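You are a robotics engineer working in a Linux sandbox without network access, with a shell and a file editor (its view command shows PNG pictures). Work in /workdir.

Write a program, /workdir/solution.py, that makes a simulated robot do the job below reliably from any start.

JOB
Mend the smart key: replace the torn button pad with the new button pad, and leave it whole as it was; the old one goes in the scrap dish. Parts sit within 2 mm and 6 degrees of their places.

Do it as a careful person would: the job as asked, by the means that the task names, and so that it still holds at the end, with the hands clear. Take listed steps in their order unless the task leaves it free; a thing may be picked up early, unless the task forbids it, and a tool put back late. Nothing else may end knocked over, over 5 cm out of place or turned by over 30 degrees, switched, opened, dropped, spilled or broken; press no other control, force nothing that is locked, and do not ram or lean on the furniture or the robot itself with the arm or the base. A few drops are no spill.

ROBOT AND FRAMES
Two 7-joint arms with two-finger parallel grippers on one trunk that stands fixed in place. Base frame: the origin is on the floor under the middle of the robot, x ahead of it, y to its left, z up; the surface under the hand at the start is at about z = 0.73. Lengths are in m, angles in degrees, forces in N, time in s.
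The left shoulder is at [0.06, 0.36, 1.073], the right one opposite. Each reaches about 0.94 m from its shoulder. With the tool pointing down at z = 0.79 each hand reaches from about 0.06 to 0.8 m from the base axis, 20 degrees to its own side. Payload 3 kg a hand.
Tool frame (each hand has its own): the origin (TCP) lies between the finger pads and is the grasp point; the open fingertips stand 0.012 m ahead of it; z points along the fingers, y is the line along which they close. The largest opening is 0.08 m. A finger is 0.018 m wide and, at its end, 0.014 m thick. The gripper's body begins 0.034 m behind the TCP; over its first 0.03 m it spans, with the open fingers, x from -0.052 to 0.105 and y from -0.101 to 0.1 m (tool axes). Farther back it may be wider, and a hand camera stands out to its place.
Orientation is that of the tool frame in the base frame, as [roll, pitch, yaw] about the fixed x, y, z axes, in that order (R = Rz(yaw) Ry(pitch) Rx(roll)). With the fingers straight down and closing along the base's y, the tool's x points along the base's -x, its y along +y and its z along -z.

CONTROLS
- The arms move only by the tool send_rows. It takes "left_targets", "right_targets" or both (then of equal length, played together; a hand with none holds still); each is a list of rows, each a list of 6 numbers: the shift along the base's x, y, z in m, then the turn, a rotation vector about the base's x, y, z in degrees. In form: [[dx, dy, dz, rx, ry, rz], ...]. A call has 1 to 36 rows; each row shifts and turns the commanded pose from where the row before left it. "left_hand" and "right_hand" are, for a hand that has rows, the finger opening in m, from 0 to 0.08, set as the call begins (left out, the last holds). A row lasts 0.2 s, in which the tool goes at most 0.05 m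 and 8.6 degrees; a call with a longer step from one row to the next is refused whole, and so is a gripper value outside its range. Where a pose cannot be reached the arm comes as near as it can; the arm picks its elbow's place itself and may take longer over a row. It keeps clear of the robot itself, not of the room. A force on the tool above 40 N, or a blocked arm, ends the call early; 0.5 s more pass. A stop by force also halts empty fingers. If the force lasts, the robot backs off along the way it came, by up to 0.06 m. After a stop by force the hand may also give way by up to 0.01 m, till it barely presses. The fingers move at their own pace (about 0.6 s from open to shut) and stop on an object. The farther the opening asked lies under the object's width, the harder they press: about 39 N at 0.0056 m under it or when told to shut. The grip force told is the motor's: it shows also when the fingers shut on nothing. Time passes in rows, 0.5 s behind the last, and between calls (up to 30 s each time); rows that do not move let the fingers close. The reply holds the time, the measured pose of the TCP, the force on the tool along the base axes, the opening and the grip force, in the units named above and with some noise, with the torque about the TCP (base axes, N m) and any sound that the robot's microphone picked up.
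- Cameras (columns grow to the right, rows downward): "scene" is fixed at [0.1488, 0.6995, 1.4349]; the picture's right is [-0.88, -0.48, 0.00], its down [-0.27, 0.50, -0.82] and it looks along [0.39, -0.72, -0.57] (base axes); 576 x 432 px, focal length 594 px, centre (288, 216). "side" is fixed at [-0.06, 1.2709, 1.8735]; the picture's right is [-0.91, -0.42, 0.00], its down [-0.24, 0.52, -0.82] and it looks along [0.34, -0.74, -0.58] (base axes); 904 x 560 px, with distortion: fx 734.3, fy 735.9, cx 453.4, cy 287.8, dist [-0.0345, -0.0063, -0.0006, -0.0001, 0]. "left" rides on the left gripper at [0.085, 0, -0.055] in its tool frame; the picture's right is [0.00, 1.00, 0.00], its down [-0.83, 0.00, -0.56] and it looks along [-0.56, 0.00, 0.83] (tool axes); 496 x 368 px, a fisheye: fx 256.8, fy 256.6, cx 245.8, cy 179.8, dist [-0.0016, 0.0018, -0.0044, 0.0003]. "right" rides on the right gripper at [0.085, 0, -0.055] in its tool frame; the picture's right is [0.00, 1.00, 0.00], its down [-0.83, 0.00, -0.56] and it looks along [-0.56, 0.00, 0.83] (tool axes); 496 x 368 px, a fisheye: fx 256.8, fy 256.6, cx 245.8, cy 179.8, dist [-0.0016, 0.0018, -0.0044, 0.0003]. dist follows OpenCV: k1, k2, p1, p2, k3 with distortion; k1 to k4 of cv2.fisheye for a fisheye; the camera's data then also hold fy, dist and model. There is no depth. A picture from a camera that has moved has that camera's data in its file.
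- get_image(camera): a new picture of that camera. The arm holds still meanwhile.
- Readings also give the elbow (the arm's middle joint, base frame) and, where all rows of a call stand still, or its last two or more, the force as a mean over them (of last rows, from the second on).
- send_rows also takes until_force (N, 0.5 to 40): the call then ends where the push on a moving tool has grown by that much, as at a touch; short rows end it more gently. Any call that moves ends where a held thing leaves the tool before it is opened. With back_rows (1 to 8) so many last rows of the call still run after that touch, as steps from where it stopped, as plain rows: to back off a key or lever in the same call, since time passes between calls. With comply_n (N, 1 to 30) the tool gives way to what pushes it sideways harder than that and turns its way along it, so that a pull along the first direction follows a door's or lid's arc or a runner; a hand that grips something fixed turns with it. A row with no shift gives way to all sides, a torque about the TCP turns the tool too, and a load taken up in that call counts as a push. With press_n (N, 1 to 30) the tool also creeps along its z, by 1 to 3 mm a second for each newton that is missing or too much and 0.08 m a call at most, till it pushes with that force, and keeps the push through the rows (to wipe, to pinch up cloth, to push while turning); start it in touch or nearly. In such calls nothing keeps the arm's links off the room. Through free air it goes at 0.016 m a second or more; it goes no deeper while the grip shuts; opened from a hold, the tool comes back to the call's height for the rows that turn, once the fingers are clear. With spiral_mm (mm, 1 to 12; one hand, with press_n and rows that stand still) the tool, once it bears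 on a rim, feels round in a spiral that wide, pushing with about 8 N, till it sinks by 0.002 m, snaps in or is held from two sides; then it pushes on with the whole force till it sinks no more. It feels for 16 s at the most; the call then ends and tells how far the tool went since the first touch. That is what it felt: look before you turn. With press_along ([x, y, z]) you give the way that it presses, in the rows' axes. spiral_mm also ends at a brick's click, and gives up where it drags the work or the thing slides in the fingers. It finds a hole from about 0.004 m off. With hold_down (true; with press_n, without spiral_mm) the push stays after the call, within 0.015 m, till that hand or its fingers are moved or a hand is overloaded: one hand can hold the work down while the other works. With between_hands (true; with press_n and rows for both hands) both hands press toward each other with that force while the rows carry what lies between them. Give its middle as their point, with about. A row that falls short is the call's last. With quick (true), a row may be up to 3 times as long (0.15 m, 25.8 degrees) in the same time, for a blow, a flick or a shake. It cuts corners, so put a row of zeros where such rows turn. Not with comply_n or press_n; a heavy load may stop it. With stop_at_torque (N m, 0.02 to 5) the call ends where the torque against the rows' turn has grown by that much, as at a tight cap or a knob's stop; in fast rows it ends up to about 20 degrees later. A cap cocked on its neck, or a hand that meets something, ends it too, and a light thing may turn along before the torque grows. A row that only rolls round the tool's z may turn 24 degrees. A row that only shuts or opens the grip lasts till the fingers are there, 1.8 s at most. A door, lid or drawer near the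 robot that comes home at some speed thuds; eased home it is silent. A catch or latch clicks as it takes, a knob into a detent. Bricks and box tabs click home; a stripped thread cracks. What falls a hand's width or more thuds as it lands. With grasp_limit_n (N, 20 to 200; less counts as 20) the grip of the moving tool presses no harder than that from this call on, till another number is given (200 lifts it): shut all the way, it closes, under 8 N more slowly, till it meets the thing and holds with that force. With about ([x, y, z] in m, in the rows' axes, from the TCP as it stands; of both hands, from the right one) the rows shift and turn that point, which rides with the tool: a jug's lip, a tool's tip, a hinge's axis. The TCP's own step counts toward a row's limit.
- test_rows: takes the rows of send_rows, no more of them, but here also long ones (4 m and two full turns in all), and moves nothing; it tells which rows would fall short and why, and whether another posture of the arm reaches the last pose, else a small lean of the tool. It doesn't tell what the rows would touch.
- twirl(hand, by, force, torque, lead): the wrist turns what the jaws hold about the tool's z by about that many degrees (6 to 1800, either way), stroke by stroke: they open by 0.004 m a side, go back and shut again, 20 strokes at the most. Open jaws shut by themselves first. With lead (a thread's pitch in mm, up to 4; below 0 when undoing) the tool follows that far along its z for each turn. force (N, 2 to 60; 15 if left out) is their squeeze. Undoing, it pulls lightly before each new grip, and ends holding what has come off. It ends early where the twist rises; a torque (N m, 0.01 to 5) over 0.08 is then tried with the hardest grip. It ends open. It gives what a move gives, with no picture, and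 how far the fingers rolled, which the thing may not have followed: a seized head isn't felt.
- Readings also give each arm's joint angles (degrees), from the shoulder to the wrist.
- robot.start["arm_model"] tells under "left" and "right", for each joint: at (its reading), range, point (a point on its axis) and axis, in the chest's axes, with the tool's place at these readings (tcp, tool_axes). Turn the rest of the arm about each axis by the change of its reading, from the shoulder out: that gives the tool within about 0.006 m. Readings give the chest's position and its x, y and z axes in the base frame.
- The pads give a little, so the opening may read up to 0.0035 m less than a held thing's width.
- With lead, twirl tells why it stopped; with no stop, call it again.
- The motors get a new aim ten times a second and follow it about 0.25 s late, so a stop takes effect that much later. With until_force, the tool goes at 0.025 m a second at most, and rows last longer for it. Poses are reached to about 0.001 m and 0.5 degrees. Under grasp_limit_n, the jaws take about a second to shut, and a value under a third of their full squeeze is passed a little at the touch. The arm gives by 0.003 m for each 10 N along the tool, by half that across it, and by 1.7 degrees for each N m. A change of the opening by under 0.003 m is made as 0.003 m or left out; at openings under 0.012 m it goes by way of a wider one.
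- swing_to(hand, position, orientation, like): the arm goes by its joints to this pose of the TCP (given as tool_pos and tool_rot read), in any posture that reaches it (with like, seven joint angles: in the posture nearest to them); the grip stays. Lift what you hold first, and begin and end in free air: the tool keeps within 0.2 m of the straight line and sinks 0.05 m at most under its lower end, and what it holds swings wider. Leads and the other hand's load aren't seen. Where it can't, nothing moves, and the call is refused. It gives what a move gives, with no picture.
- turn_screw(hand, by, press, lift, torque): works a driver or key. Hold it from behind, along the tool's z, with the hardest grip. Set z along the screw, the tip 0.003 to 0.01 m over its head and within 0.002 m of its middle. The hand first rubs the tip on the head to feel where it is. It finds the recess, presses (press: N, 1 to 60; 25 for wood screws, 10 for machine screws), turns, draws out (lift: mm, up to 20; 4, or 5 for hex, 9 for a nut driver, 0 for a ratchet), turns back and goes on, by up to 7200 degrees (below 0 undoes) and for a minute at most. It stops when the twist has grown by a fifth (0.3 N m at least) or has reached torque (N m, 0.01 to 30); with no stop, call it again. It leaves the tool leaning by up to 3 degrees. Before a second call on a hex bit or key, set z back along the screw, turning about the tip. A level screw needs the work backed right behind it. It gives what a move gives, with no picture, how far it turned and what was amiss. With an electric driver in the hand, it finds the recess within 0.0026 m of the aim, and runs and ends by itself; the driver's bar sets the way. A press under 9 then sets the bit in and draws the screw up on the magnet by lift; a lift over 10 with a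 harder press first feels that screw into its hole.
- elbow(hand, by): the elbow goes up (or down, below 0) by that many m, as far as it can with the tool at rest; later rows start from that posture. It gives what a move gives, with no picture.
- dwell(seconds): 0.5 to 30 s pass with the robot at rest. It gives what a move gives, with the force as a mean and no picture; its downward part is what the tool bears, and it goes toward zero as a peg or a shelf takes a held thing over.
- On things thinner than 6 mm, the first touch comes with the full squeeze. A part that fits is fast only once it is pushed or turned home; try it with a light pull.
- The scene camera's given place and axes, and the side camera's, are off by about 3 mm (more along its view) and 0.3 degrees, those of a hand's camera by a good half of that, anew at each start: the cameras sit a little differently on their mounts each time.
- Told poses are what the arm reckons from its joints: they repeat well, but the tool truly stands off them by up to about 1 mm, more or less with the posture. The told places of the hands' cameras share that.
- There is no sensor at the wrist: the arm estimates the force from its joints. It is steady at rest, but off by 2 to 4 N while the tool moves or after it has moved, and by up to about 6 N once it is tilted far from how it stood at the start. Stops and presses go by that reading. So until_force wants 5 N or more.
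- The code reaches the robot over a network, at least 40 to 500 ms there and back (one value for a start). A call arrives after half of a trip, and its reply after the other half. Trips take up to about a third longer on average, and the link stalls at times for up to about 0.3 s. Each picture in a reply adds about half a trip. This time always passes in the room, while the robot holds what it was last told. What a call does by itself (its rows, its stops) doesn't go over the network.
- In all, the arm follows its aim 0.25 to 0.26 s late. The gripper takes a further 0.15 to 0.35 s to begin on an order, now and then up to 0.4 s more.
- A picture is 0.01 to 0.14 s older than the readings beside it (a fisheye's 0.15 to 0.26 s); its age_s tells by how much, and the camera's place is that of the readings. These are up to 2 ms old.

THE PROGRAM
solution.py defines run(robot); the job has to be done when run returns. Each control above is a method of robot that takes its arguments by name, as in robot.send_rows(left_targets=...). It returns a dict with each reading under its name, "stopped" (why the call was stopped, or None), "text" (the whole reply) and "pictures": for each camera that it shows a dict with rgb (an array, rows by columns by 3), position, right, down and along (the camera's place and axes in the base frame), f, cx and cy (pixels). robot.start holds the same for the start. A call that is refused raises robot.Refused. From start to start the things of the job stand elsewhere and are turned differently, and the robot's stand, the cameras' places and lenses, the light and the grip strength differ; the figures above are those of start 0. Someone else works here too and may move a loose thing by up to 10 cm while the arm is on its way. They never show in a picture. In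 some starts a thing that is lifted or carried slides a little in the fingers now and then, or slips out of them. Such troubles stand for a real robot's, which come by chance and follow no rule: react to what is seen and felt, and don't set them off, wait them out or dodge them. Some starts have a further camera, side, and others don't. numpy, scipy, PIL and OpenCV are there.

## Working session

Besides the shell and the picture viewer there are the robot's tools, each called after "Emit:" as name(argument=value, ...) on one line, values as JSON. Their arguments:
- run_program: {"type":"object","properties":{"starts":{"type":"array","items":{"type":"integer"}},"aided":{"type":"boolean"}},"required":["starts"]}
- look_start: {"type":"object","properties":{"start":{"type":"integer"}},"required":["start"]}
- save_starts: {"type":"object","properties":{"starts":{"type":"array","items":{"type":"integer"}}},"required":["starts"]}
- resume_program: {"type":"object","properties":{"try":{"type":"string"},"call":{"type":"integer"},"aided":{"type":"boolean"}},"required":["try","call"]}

Start 0 reads:
time: 0.0
left_tool_pos: [0.6105, 0.2017, 1.0611]
left_tool_rot: [180.0, 0.0, -180.0]
left_ft_force: [0.0, 0.0, 0.0]
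left_torque: [0.0, 0.0, 0.0]
left_finger_gap: 0.0799
left_grip_force: 0.0
left_joint angles: [11.2, 4.8, 5.0, 114.1, -0.4, 61.1, 16.4]
left_elbow: [0.1651, 0.3321, 1.381]
right_tool_pos: [0.4993, -0.2274, 1.025]
right_tool_rot: [180.0, 0.0, -180.0]
right_ft_force: [0.0, 0.0, 0.0]
right_torque: [0.0, 0.0, 0.0]
right_finger_gap: 0.0799
right_grip_force: 0.0
right_joint angles: [9.8, -12.0, 6.8, 139.3, 1.8, 52.6, 15.4]
right_elbow: [0.0731, -0.3482, 1.3989]
chest position: [-0.0, -0.0001, 1.0732]
chest axes: [[1.0, 0.0004, 0.0], [-0.0004, 1.0, 0.0], [0.0, 0.0, 1.0]]
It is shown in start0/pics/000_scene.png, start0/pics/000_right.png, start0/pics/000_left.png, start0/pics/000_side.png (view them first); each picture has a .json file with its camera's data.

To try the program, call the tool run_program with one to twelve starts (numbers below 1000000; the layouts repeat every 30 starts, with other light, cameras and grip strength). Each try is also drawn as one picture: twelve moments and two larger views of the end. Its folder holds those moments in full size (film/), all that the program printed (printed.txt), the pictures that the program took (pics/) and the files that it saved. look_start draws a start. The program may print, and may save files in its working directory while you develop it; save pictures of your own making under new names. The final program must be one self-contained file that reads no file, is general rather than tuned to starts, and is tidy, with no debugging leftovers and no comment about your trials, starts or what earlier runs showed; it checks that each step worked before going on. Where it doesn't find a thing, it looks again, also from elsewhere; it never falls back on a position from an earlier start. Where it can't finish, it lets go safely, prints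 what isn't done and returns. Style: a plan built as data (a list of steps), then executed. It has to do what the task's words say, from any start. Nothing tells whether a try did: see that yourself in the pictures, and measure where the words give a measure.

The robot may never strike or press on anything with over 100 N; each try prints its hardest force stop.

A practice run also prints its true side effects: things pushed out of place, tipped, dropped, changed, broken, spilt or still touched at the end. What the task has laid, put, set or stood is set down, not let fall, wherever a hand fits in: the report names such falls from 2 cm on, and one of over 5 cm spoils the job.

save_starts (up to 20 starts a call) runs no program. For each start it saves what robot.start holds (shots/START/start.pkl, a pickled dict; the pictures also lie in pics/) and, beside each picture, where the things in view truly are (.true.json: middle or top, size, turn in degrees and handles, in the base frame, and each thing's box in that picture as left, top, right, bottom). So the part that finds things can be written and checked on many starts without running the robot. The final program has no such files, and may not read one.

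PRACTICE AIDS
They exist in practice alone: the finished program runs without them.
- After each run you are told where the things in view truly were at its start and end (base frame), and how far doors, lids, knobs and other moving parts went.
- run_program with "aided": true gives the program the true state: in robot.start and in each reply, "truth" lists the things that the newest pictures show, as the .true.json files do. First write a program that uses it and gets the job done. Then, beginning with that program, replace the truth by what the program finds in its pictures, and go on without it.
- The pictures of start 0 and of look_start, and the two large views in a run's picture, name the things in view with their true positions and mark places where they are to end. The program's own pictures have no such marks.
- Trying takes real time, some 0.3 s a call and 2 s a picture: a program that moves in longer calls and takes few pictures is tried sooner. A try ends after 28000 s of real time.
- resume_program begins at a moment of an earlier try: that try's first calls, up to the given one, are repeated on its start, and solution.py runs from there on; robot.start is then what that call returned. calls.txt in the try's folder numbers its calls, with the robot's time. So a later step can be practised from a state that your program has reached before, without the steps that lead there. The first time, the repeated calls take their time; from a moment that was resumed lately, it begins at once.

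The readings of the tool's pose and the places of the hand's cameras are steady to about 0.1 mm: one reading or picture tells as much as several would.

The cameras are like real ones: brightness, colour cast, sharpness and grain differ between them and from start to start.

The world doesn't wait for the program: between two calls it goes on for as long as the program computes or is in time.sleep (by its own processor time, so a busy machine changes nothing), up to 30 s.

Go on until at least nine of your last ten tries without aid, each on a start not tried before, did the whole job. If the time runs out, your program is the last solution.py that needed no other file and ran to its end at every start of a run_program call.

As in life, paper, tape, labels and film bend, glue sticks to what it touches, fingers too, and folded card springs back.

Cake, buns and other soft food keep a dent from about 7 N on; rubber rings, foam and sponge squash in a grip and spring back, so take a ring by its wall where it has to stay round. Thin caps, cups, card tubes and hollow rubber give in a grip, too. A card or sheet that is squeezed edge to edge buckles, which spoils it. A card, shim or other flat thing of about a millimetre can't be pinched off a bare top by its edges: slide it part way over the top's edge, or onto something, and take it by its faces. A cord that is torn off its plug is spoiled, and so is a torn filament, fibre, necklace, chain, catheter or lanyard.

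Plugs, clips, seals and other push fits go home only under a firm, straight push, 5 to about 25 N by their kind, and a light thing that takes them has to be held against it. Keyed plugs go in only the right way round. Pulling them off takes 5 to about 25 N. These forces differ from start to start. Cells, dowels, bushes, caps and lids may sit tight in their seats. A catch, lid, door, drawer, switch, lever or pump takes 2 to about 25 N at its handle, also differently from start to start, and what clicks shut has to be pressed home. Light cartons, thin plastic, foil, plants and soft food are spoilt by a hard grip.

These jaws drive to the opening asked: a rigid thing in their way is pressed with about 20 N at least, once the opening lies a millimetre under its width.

```bash
cd /workdir; ls -laR . | head -50; for f in start0/pics/*.json; do echo $f; cat $f; echo; done
```

```text
.:
total 16
drwxr-xr-x  4 agent agent 4096 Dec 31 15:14 .
drwxr-xr-x 22 root  root  4096 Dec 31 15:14 ..
drwxr-xr-x  2 agent agent 4096 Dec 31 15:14 pics
drwxr-xr-x  3 agent agent 4096 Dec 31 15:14 start0

./pics:
total 8
drwxr-xr-x 2 agent agent 4096 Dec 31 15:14 .
drwxr-xr-x 4 agent agent 4096 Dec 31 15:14 ..

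./start0:
total 12
drwxr-xr-x 3 agent agent 4096 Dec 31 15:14 .
drwxr-xr-x 4 agent agent 4096 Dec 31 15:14 ..
drwxr-xr-x 2 agent agent 4096 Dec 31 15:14 pics

./start0/pics:
total 1572
drwxr-xr-x 2 agent agent   4096 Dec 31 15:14 .
drwxr-xr-x 3 agent agent   4096 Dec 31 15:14 ..
-rw-r--r-- 1 agent agent    273 Jan  1  1970 000_left.json
-rw-r--r-- 1 agent agent 244805 Jan  1  1970 000_left.png
-rw-r--r-- 1 agent agent    269 Jan  1  1970 000_right.json
-rw-r--r-- 1 agent agent 279723 Jan  1  1970 000_right.png
-rw-r--r-- 1 agent agent    199 Jan  1  1970 000_scene.json
-rw-r--r-- 1 agent agent 385313 Jan  1  1970 000_scene.png
-rw-r--r-- 1 agent agent    278 Jan  1  1970 000_side.json
-rw-r--r-- 1 agent agent 663597 Jan  1  1970 000_side.png
start0/pics/000_left.json
{"position": [0.5245, 0.2029, 1.1163], "right": [0.0001, 1.0, -0.0009], "down": [0.8264, 0.0005, 0.5631], "along": [0.5631, -0.0007, -0.8264], "f": 256.8, "cx": 245.8, "cy": 179.8, "fy": 256.6, "dist": [-0.0016, 0.0018, -0.0044, 0.0003], "model": "fisheye", "age_s": 0.218}
start0/pics/000_right.json
{"position": [0.4149, -0.2268, 1.0806], "right": [-0.0003, 1.0, -0.0002], "down": [0.8265, 0.0003, 0.563], "along": [0.563, 0.0, -0.8265], "f": 256.8, "cx": 245.8, "cy": 179.8, "fy": 256.6, "dist": [-0.0016, 0.0018, -0.0044, 0.0003], "model": "fisheye", "age_s": 0.189}
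start0/pics/000_scene.json
{"position": [0.1488, 0.6995, 1.4349], "right": [-0.8782, -0.4783, 0.0], "down": [-0.2716, 0.4987, -0.8231], "along": [0.3937, -0.7229, -0.5679], "f": 593.5, "cx": 288.0, "cy": 216.0, "age_s": 0.107}
start0/pics/000_side.json
{"position": [-0.06, 1.2709, 1.8735], "right": [-0.9079, -0.4192, 0.0], "down": [-0.2411, 0.5222, -0.818], "along": [0.3429, -0.7427, -0.5752], "f": 734.3, "cx": 453.4, "cy": 287.8, "fy": 735.9, "dist": [-0.0345, -0.0063, -0.0006, -0.0001, 0], "model": "radial", "age_s": 0.056}
```

View /workdir/start0/pics/000_scene.png

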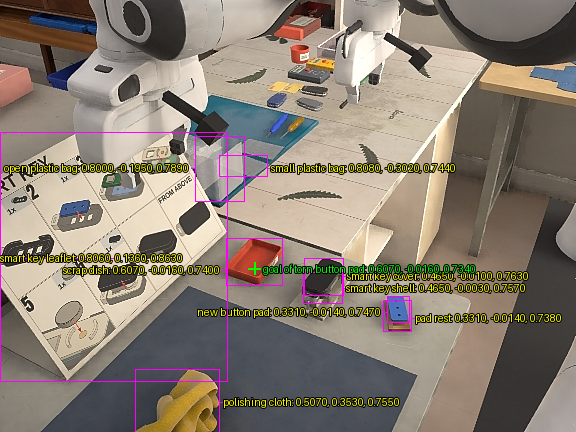

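View /workdir/start0/pics/000_right.png

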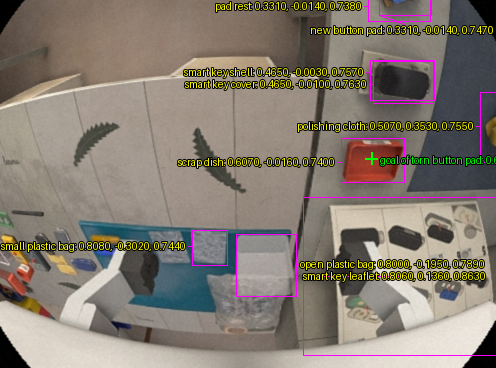

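View /workdir/start0/pics/000_left.png

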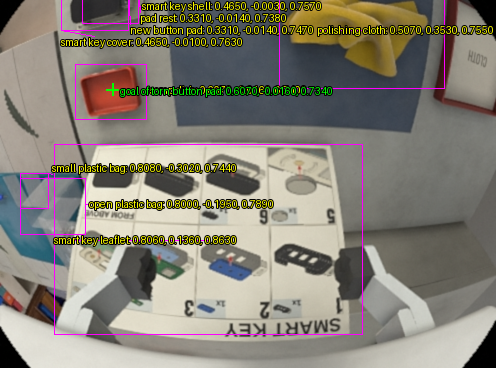

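View /workdir/start0/pics/000_side.png

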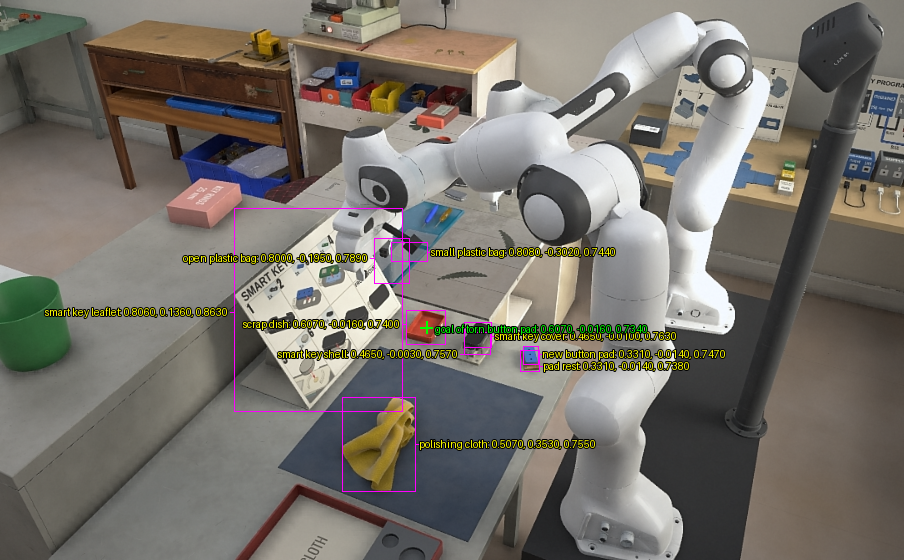

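Emit:
save_starts(starts=[0,1,2,3,4,5,6,7,8,9,10,11,12,13,14,15,16,17,18,19])

```text
shots/0: start.pkl, pics/000_scene.true.json, pics/000_right.true.json, pics/000_left.true.json, pics/000_side.true.json
shots/1: start.pkl, pics/000_scene.true.json, pics/000_right.true.json, pics/000_left.true.json, pics/000_side.true.json
shots/2: start.pkl, pics/000_scene.true.json, pics/000_right.true.json, pics/000_left.true.json, pics/000_side.true.json
shots/3: start.pkl, pics/000_scene.true.json, pics/000_right.true.json, pics/000_left.true.json, pics/000_side.true.json
shots/4: start.pkl, pics/000_scene.true.json, pics/000_right.true.json, pics/000_left.true.json, pics/000_side.true.json
shots/5: start.pkl, pics/000_scene.true.json, pics/000_right.true.json, pics/000_left.true.json, pics/000_side.true.json
shots/6: start.pkl, pics/000_scene.true.json, pics/000_right.true.json, pics/000_left.true.json, pics/000_side.true.json
shots/7: start.pkl, pics/000_scene.true.json, pics/000_right.true.json, pics/000_left.true.json, pics/000_side.true.json
shots/8: start.pkl, pics/000_scene.true.json, pics/000_right.true.json, pics/000_left.true.json, pics/000_side.true.json
shots/9: start.pkl, pics/000_scene.true.json, pics/000_right.true.json, pics/000_left.true.json, pics/000_side.true.json
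shots/10: start.pkl, pics/000_scene.true.json, pics/000_right.true.json, pics/000_left.true.json, pics/000_side.true.json
shots/11: start.pkl, pics/000_scene.true.json, pics/000_right.true.json, pics/000_left.true.json, pics/000_side.true.json
shots/12: start.pkl, pics/000_scene.true.json, pics/000_right.true.json, pics/000_left.true.json, pics/000_side.true.json
shots/13: start.pkl, pics/000_scene.true.json, pics/000_right.true.json, pics/000_left.true.json, pics/000_side.true.json
shots/14: start.pkl, pics/000_scene.true.json, pics/000_right.true.json, pics/000_left.true.json, pics/000_side.true.json
shots/15: start.pkl, pics/000_scene.true.json, pics/000_right.true.json, pics/000_left.true.json, pics/000_side.true.json
shots/16: start.pkl, pics/000_scene.true.json, pics/000_right.true.json, pics/000_left.true.json, pics/000_side.true.json
shots/17: start.pkl, pics/000_scene.true.json, pics/000_right.true.json, pics/000_left.true.json, pics/000_side.true.json
shots/18: start.pkl, pics/000_scene.true.json, pics/000_right.true.json, pics/000_left.true.json, pics/000_side.true.json
shots/19: start.pkl, pics/000_scene.true.json, pics/000_right.true.json, pics/000_left.true.json, pics/000_side.true.json
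```

```bash
cd /workdir; nproc; free -g; python3 -c "import cv2, scipy, numpy, PIL; print(cv2.__version__, scipy.__version__, numpy.__version__, PIL.__version__)"; python3 --version; pip list 2>/dev/null | head -50
```

```text
2
               total        used        free      shared  buff/cache   available
Mem:               3           0           3           0           0           3
Swap:              0           0           0
4.12.0 1.16.1 2.3.5 12.3.0
Python 3.13.15
```

Emit:
save_starts(starts=[20,21,22,23,24,25,26,27,28,29])

```text
shots/20: start.pkl, pics/000_scene.true.json, pics/000_right.true.json, pics/000_left.true.json, pics/000_side.true.json
shots/21: start.pkl, pics/000_scene.true.json, pics/000_right.true.json, pics/000_left.true.json, pics/000_side.true.json
shots/22: start.pkl, pics/000_scene.true.json, pics/000_right.true.json, pics/000_left.true.json, pics/000_side.true.json
shots/23: start.pkl, pics/000_scene.true.json, pics/000_right.true.json, pics/000_left.true.json, pics/000_side.true.json
shots/24: start.pkl, pics/000_scene.true.json, pics/000_right.true.json, pics/000_left.true.json, pics/000_side.true.json
shots/25: start.pkl, pics/000_scene.true.json, pics/000_right.true.json, pics/000_left.true.json, pics/000_side.true.json
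shots/26: start.pkl, pics/000_scene.true.json, pics/000_right.true.json, pics/000_left.true.json, pics/000_side.true.json
shots/27: start.pkl, pics/000_scene.true.json, pics/000_right.true.json, pics/000_left.true.json, pics/000_side.true.json
shots/28: start.pkl, pics/000_scene.true.json, pics/000_right.true.json, pics/000_left.true.json, pics/000_side.true.json
shots/29: start.pkl, pics/000_scene.true.json, pics/000_right.true.json, pics/000_left.true.json, pics/000_side.true.json
```

```bash
cd /workdir; ls shots/0 shots/0/pics; cat shots/0/pics/000_scene.true.json; echo; python3 -c "
import pickle
d=pickle.load(open('shots/0/start.pkl','rb'))
for k,v in d.items():
    if k=='pictures':
        for c,p in v.items(): print(c,{a:(b if a!='rgb' else b.shape) for a,b in p.items()})
    else: print(k,repr(v))
"
```

```text
shots/0:
pics
start.pkl

shots/0/pics:
000_left.json
000_left.png
000_left.true.json
000_right.json
000_right.png
000_right.true.json
000_scene.json
000_scene.png
000_scene.true.json
000_side.json
000_side.png
000_side.true.json
{"time_s": 0.0, "things": [{"name": "new button pad", "centre": [0.331, -0.014, 0.747], "size": [0.056, 0.028, 0.006], "yaw": -62.0, "tilt": 0, "foot_top_z": [0.744, 0.75], "box": [387, 296, 409, 322]}, {"name": "smart key cover", "centre": [0.465, -0.01, 0.763], "size": [0.084, 0.042, 0.016], "yaw": -90.0, "tilt": 0, "foot_top_z": [0.755, 0.771], "box": [304, 258, 343, 295]}, {"name": "scrap", "top": [0.607, -0.016, 0.734], "size": [0.094, 0.064], "yaw": -87.0}, {"name": "smart key leaflet", "centre": [0.806, 0.136, 0.863], "size": [0.42, 0.193, 0.265], "yaw": -91.0, "tilt": 0, "foot_top_z": [0.73, 0.995], "box": [0, 132, 227, 381]}, {"name": "smart key shell", "centre": [0.465, -0.003, 0.757], "size": [0.097, 0.042, 0.01], "yaw":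 -90.0, "tilt": 0, "foot_top_z": [0.752, 0.762], "box": [303, 272, 342, 303]}, {"name": "polishing cloth", "centre": [0.507, 0.353, 0.755], "corners": [[0.444, 0.466, 0.733], [0.518, 0.255, 0.733], [0.544, 0.265, 0.757], [0.567, 0.438, 0.746]], "top_z": 0.804, "own_corners": [[0.464, 0.328, 0.748], [0.518, 0.255, 0.733], [0.56, 0.352, 0.733], [0.444, 0.466, 0.733]], "lies_open": 0.22, "box": [135, 369, 219, 432]}, {"name": "scrap dish", "centre": [0.607, -0.016, 0.74], "size": [0.1, 0.07, 0.02], "yaw": -87.0, "tilt": 0, "foot_top_z": [0.73, 0.75], "box": [226, 238, 282, 285]}, {"name": "open plastic bag", "centre": [0.8, -0.195, 0.789], "corners": [[0.775, -0.15, 0.843], [0.775, -0.24, 0.843], [0.825, -0.24, 0.743], [0.825, -0.15, 0.843]], "top_z": 0.843, "box": [195, 136, 244, 201]}, {"name": "pad rest", "centre": [0.331, -0.014, 0.738], "size": [0.068, 0.036, 0.016], "yaw": -62.0, "tilt": 0, "foot_top_z": [0.73, 0.746], "box": [383, 300, 411, 331]}, {"name": "small plastic bag", "centre": [0.808, -0.302, 0.744], "corners": [[0.757, -0.332, 0.743], [0.857, -0.341, 0.746], [0.863, -0.271, 0.745], [0.763, -0.263, 0.743]], "top_z": 0.747, "box": [219, 155, 267, 176]}]}
stopped None
text 'time: 0.0\nleft_tool_pos: [0.6105, 0.2017, 1.0611]\nleft_tool_rot: [180.0, 0.0, -180.0]\nleft_ft_force: [0.0, 0.0, 0.0]\nleft_torque: [0.0, 0.0, 0.0]\nleft_finger_gap: 0.0799\nleft_grip_force: 0.0\nleft_joint angles: [11.2, 4.8, 5.0, 114.1, -0.4, 61.1, 16.4]\nleft_elbow: [0.1651, 0.3321, 1.381]\nright_tool_pos: [0.4993, -0.2274, 1.025]\nright_tool_rot: [180.0, 0.0, -180.0]\nright_ft_force: [0.0, 0.0, 0.0]\nright_torque: [0.0, 0.0, 0.0]\nright_finger_gap: 0.0799\nright_grip_force: 0.0\nright_joint angles: [9.8, -12.0, 6.8, 139.3, 1.8, 52.6, 15.4]\nright_elbow: [0.0731, -0.3482, 1.3989]\nchest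 position: [-0.0, -0.0001, 1.0732]\nchest axes: [[1.0, 0.0004, 0.0], [-0.0004, 1.0, 0.0], [0.0, 0.0, 1.0]]'
time 0.0
left_tool_pos [0.6105, 0.2017, 1.0611]
left_tool_rot [180.0, 0.0, -180.0]
left_ft_force [0.0, 0.0, 0.0]
left_torque [0.0, 0.0, 0.0]
left_finger_gap 0.0799
left_grip_force 0.0
left_joint angles [11.2, 4.8, 5.0, 114.1, -0.4, 61.1, 16.4]
left_elbow [0.1651, 0.3321, 1.381]
right_tool_pos [0.4993, -0.2274, 1.025]
right_tool_rot [180.0, 0.0, -180.0]
right_ft_force [0.0, 0.0, 0.0]
right_torque [0.0, 0.0, 0.0]
right_finger_gap 0.0799
right_grip_force 0.0
right_joint angles [9.8, -12.0, 6.8, 139.3, 1.8, 52.6, 15.4]
right_elbow [0.0731, -0.3482, 1.3989]
chest position [-0.0, -0.0001, 1.0732]
chest axes [[1.0, 0.0004, 0.0], [-0.0004, 1.0, 0.0], [0.0, 0.0, 1.0]]
scene {'position': array([0.1488, 0.6995, 1.4349]), 'right': array([-0.8782, -0.4783,  0.    ]), 'down': array([-0.2716,  0.4987, -0.8231]), 'along': array([ 0.3937, -0.7229, -0.5679]), 'f': 593.5, 'cx': 288.0, 'cy': 216.0, 'age_s': 0.107, 'rgb': (432, 576, 3)}
right {'position': array([ 0.4149, -0.2268,  1.0806]), 'right': array([-3.e-04,  1.e+00, -2.e-04]), 'down': array([8.265e-01, 3.000e-04, 5.630e-01]), 'along': array([ 0.563 ,  0.    , -0.8265]), 'f': 256.8, 'cx': 245.8, 'cy': 179.8, 'fy': 256.6, 'dist': array([-0.0016,  0.0018, -0.0044,  0.0003]), 'model': 'fisheye', 'age_s': 0.189, 'rgb': (368, 496, 3)}
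left {'position': array([0.5245, 0.2029, 1.1163]), 'right': array([ 1.e-04,  1.e+00, -9.e-04]), 'down': array([8.264e-01, 5.000e-04, 5.631e-01]), 'along': array([ 5.631e-01, -7.000e-04, -8.264e-01]), 'f': 256.8, 'cx': 245.8, 'cy': 179.8, 'fy': 256.6, 'dist': array([-0.0016,  0.0018, -0.0044,  0.0003]), 'model': 'fisheye', 'age_s': 0.218, 'rgb': (368, 496, 3)}
side {'position': array([-0.06  ,  1.2709,  1.8735]), 'right': array([-0.9079, -0.4192,  0.    ]), 'down': array([-0.2411,  0.5222, -0.818 ]), 'along': array([ 0.3429, -0.7427, -0.5752]), 'f': 734.3, 'cx': 453.4, 'cy': 287.8, 'fy': 735.9, 'dist': array([-0.0345, -0.0063, -0.0006, -0.0001,  0.    ]), 'model': 'radial', 'age_s': 0.056, 'rgb': (560, 904, 3)}
arm_model {'left': {'at': [11.17, 4.79, 4.99, 114.08, -0.44, 61.14, 16.37], 'range': [[-164.0, 164.0], [-99.0, 99.0], [-164.0, 164.0], [6.0, 174.0], [-164.0, 164.0], [-33.0, 179.0], [-209.0, 119.0]], 'point': [[0.06, 0.36, 0.0], [0.06, 0.36, 0.0], [0.0859, 0.3549, 0.3149], [0.1648, 0.332, 0.308], [0.5259, 0.2266, 0.195], [0.5259, 0.2266, 0.195], [0.6103, 0.2017, 0.088]], 'axis': [[0.0, 0.0, -1.0], [0.1938, 0.981, 0.0], [-0.0819, 0.0162, -0.9965], [0.2781, 0.9605, -0.0073], [-0.8403, 0.247, 0.4825], [0.2817, 0.9595, -0.0006], [0.0, 0.0006, 1.0]], 'slides': [False, False, False, False, False, False, False], 'tcp': [0.6103, 0.2017, -0.012], 'tool_axes': [[-1.0, -0.0001, 0.0], [-0.0001, 1.0, -0.0006], [0.0, -0.0006, -1.0]]}, 'right': {'at': [9.84, -12.02, 6.81, 139.29, 1.79, 52.65, 15.4], 'range': [[-164.0, 164.0], [-99.0, 99.0], [-164.0, 164.0], [6.0, 174.0], [-164.0, 164.0], [-33.0, 179.0], [-209.0, 119.0]], 'point': [[0.06, -0.36, 0.0], [0.06, -0.36, 0.0], [-0.0049, -0.3712, 0.3091], [0.0724, -0.3479, 0.3261], [0.4143, -0.251, 0.1588], [0.4143, -0.251, 0.1588], [0.4991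, -0.2276, 0.0518]], 'axis': [[0.0, 0.0, 1.0], [-0.1708, 0.9853, 0.0], [-0.2053, -0.0356, 0.9781], [-0.2839, 0.9585, -0.0247], [0.7665, 0.2114, -0.6065], [-0.2658, 0.964, 0.0001], [0.0002, 0.0001, -1.0]], 'slides': [False, False, False, False, False, False, False], 'tcp': [0.4991, -0.2276, -0.0482], 'tool_axes': [[-1.0, -0.0002, -0.0002], [-0.0002, 1.0, 0.0001], [0.0002, 0.0001, -1.0]]}}
```

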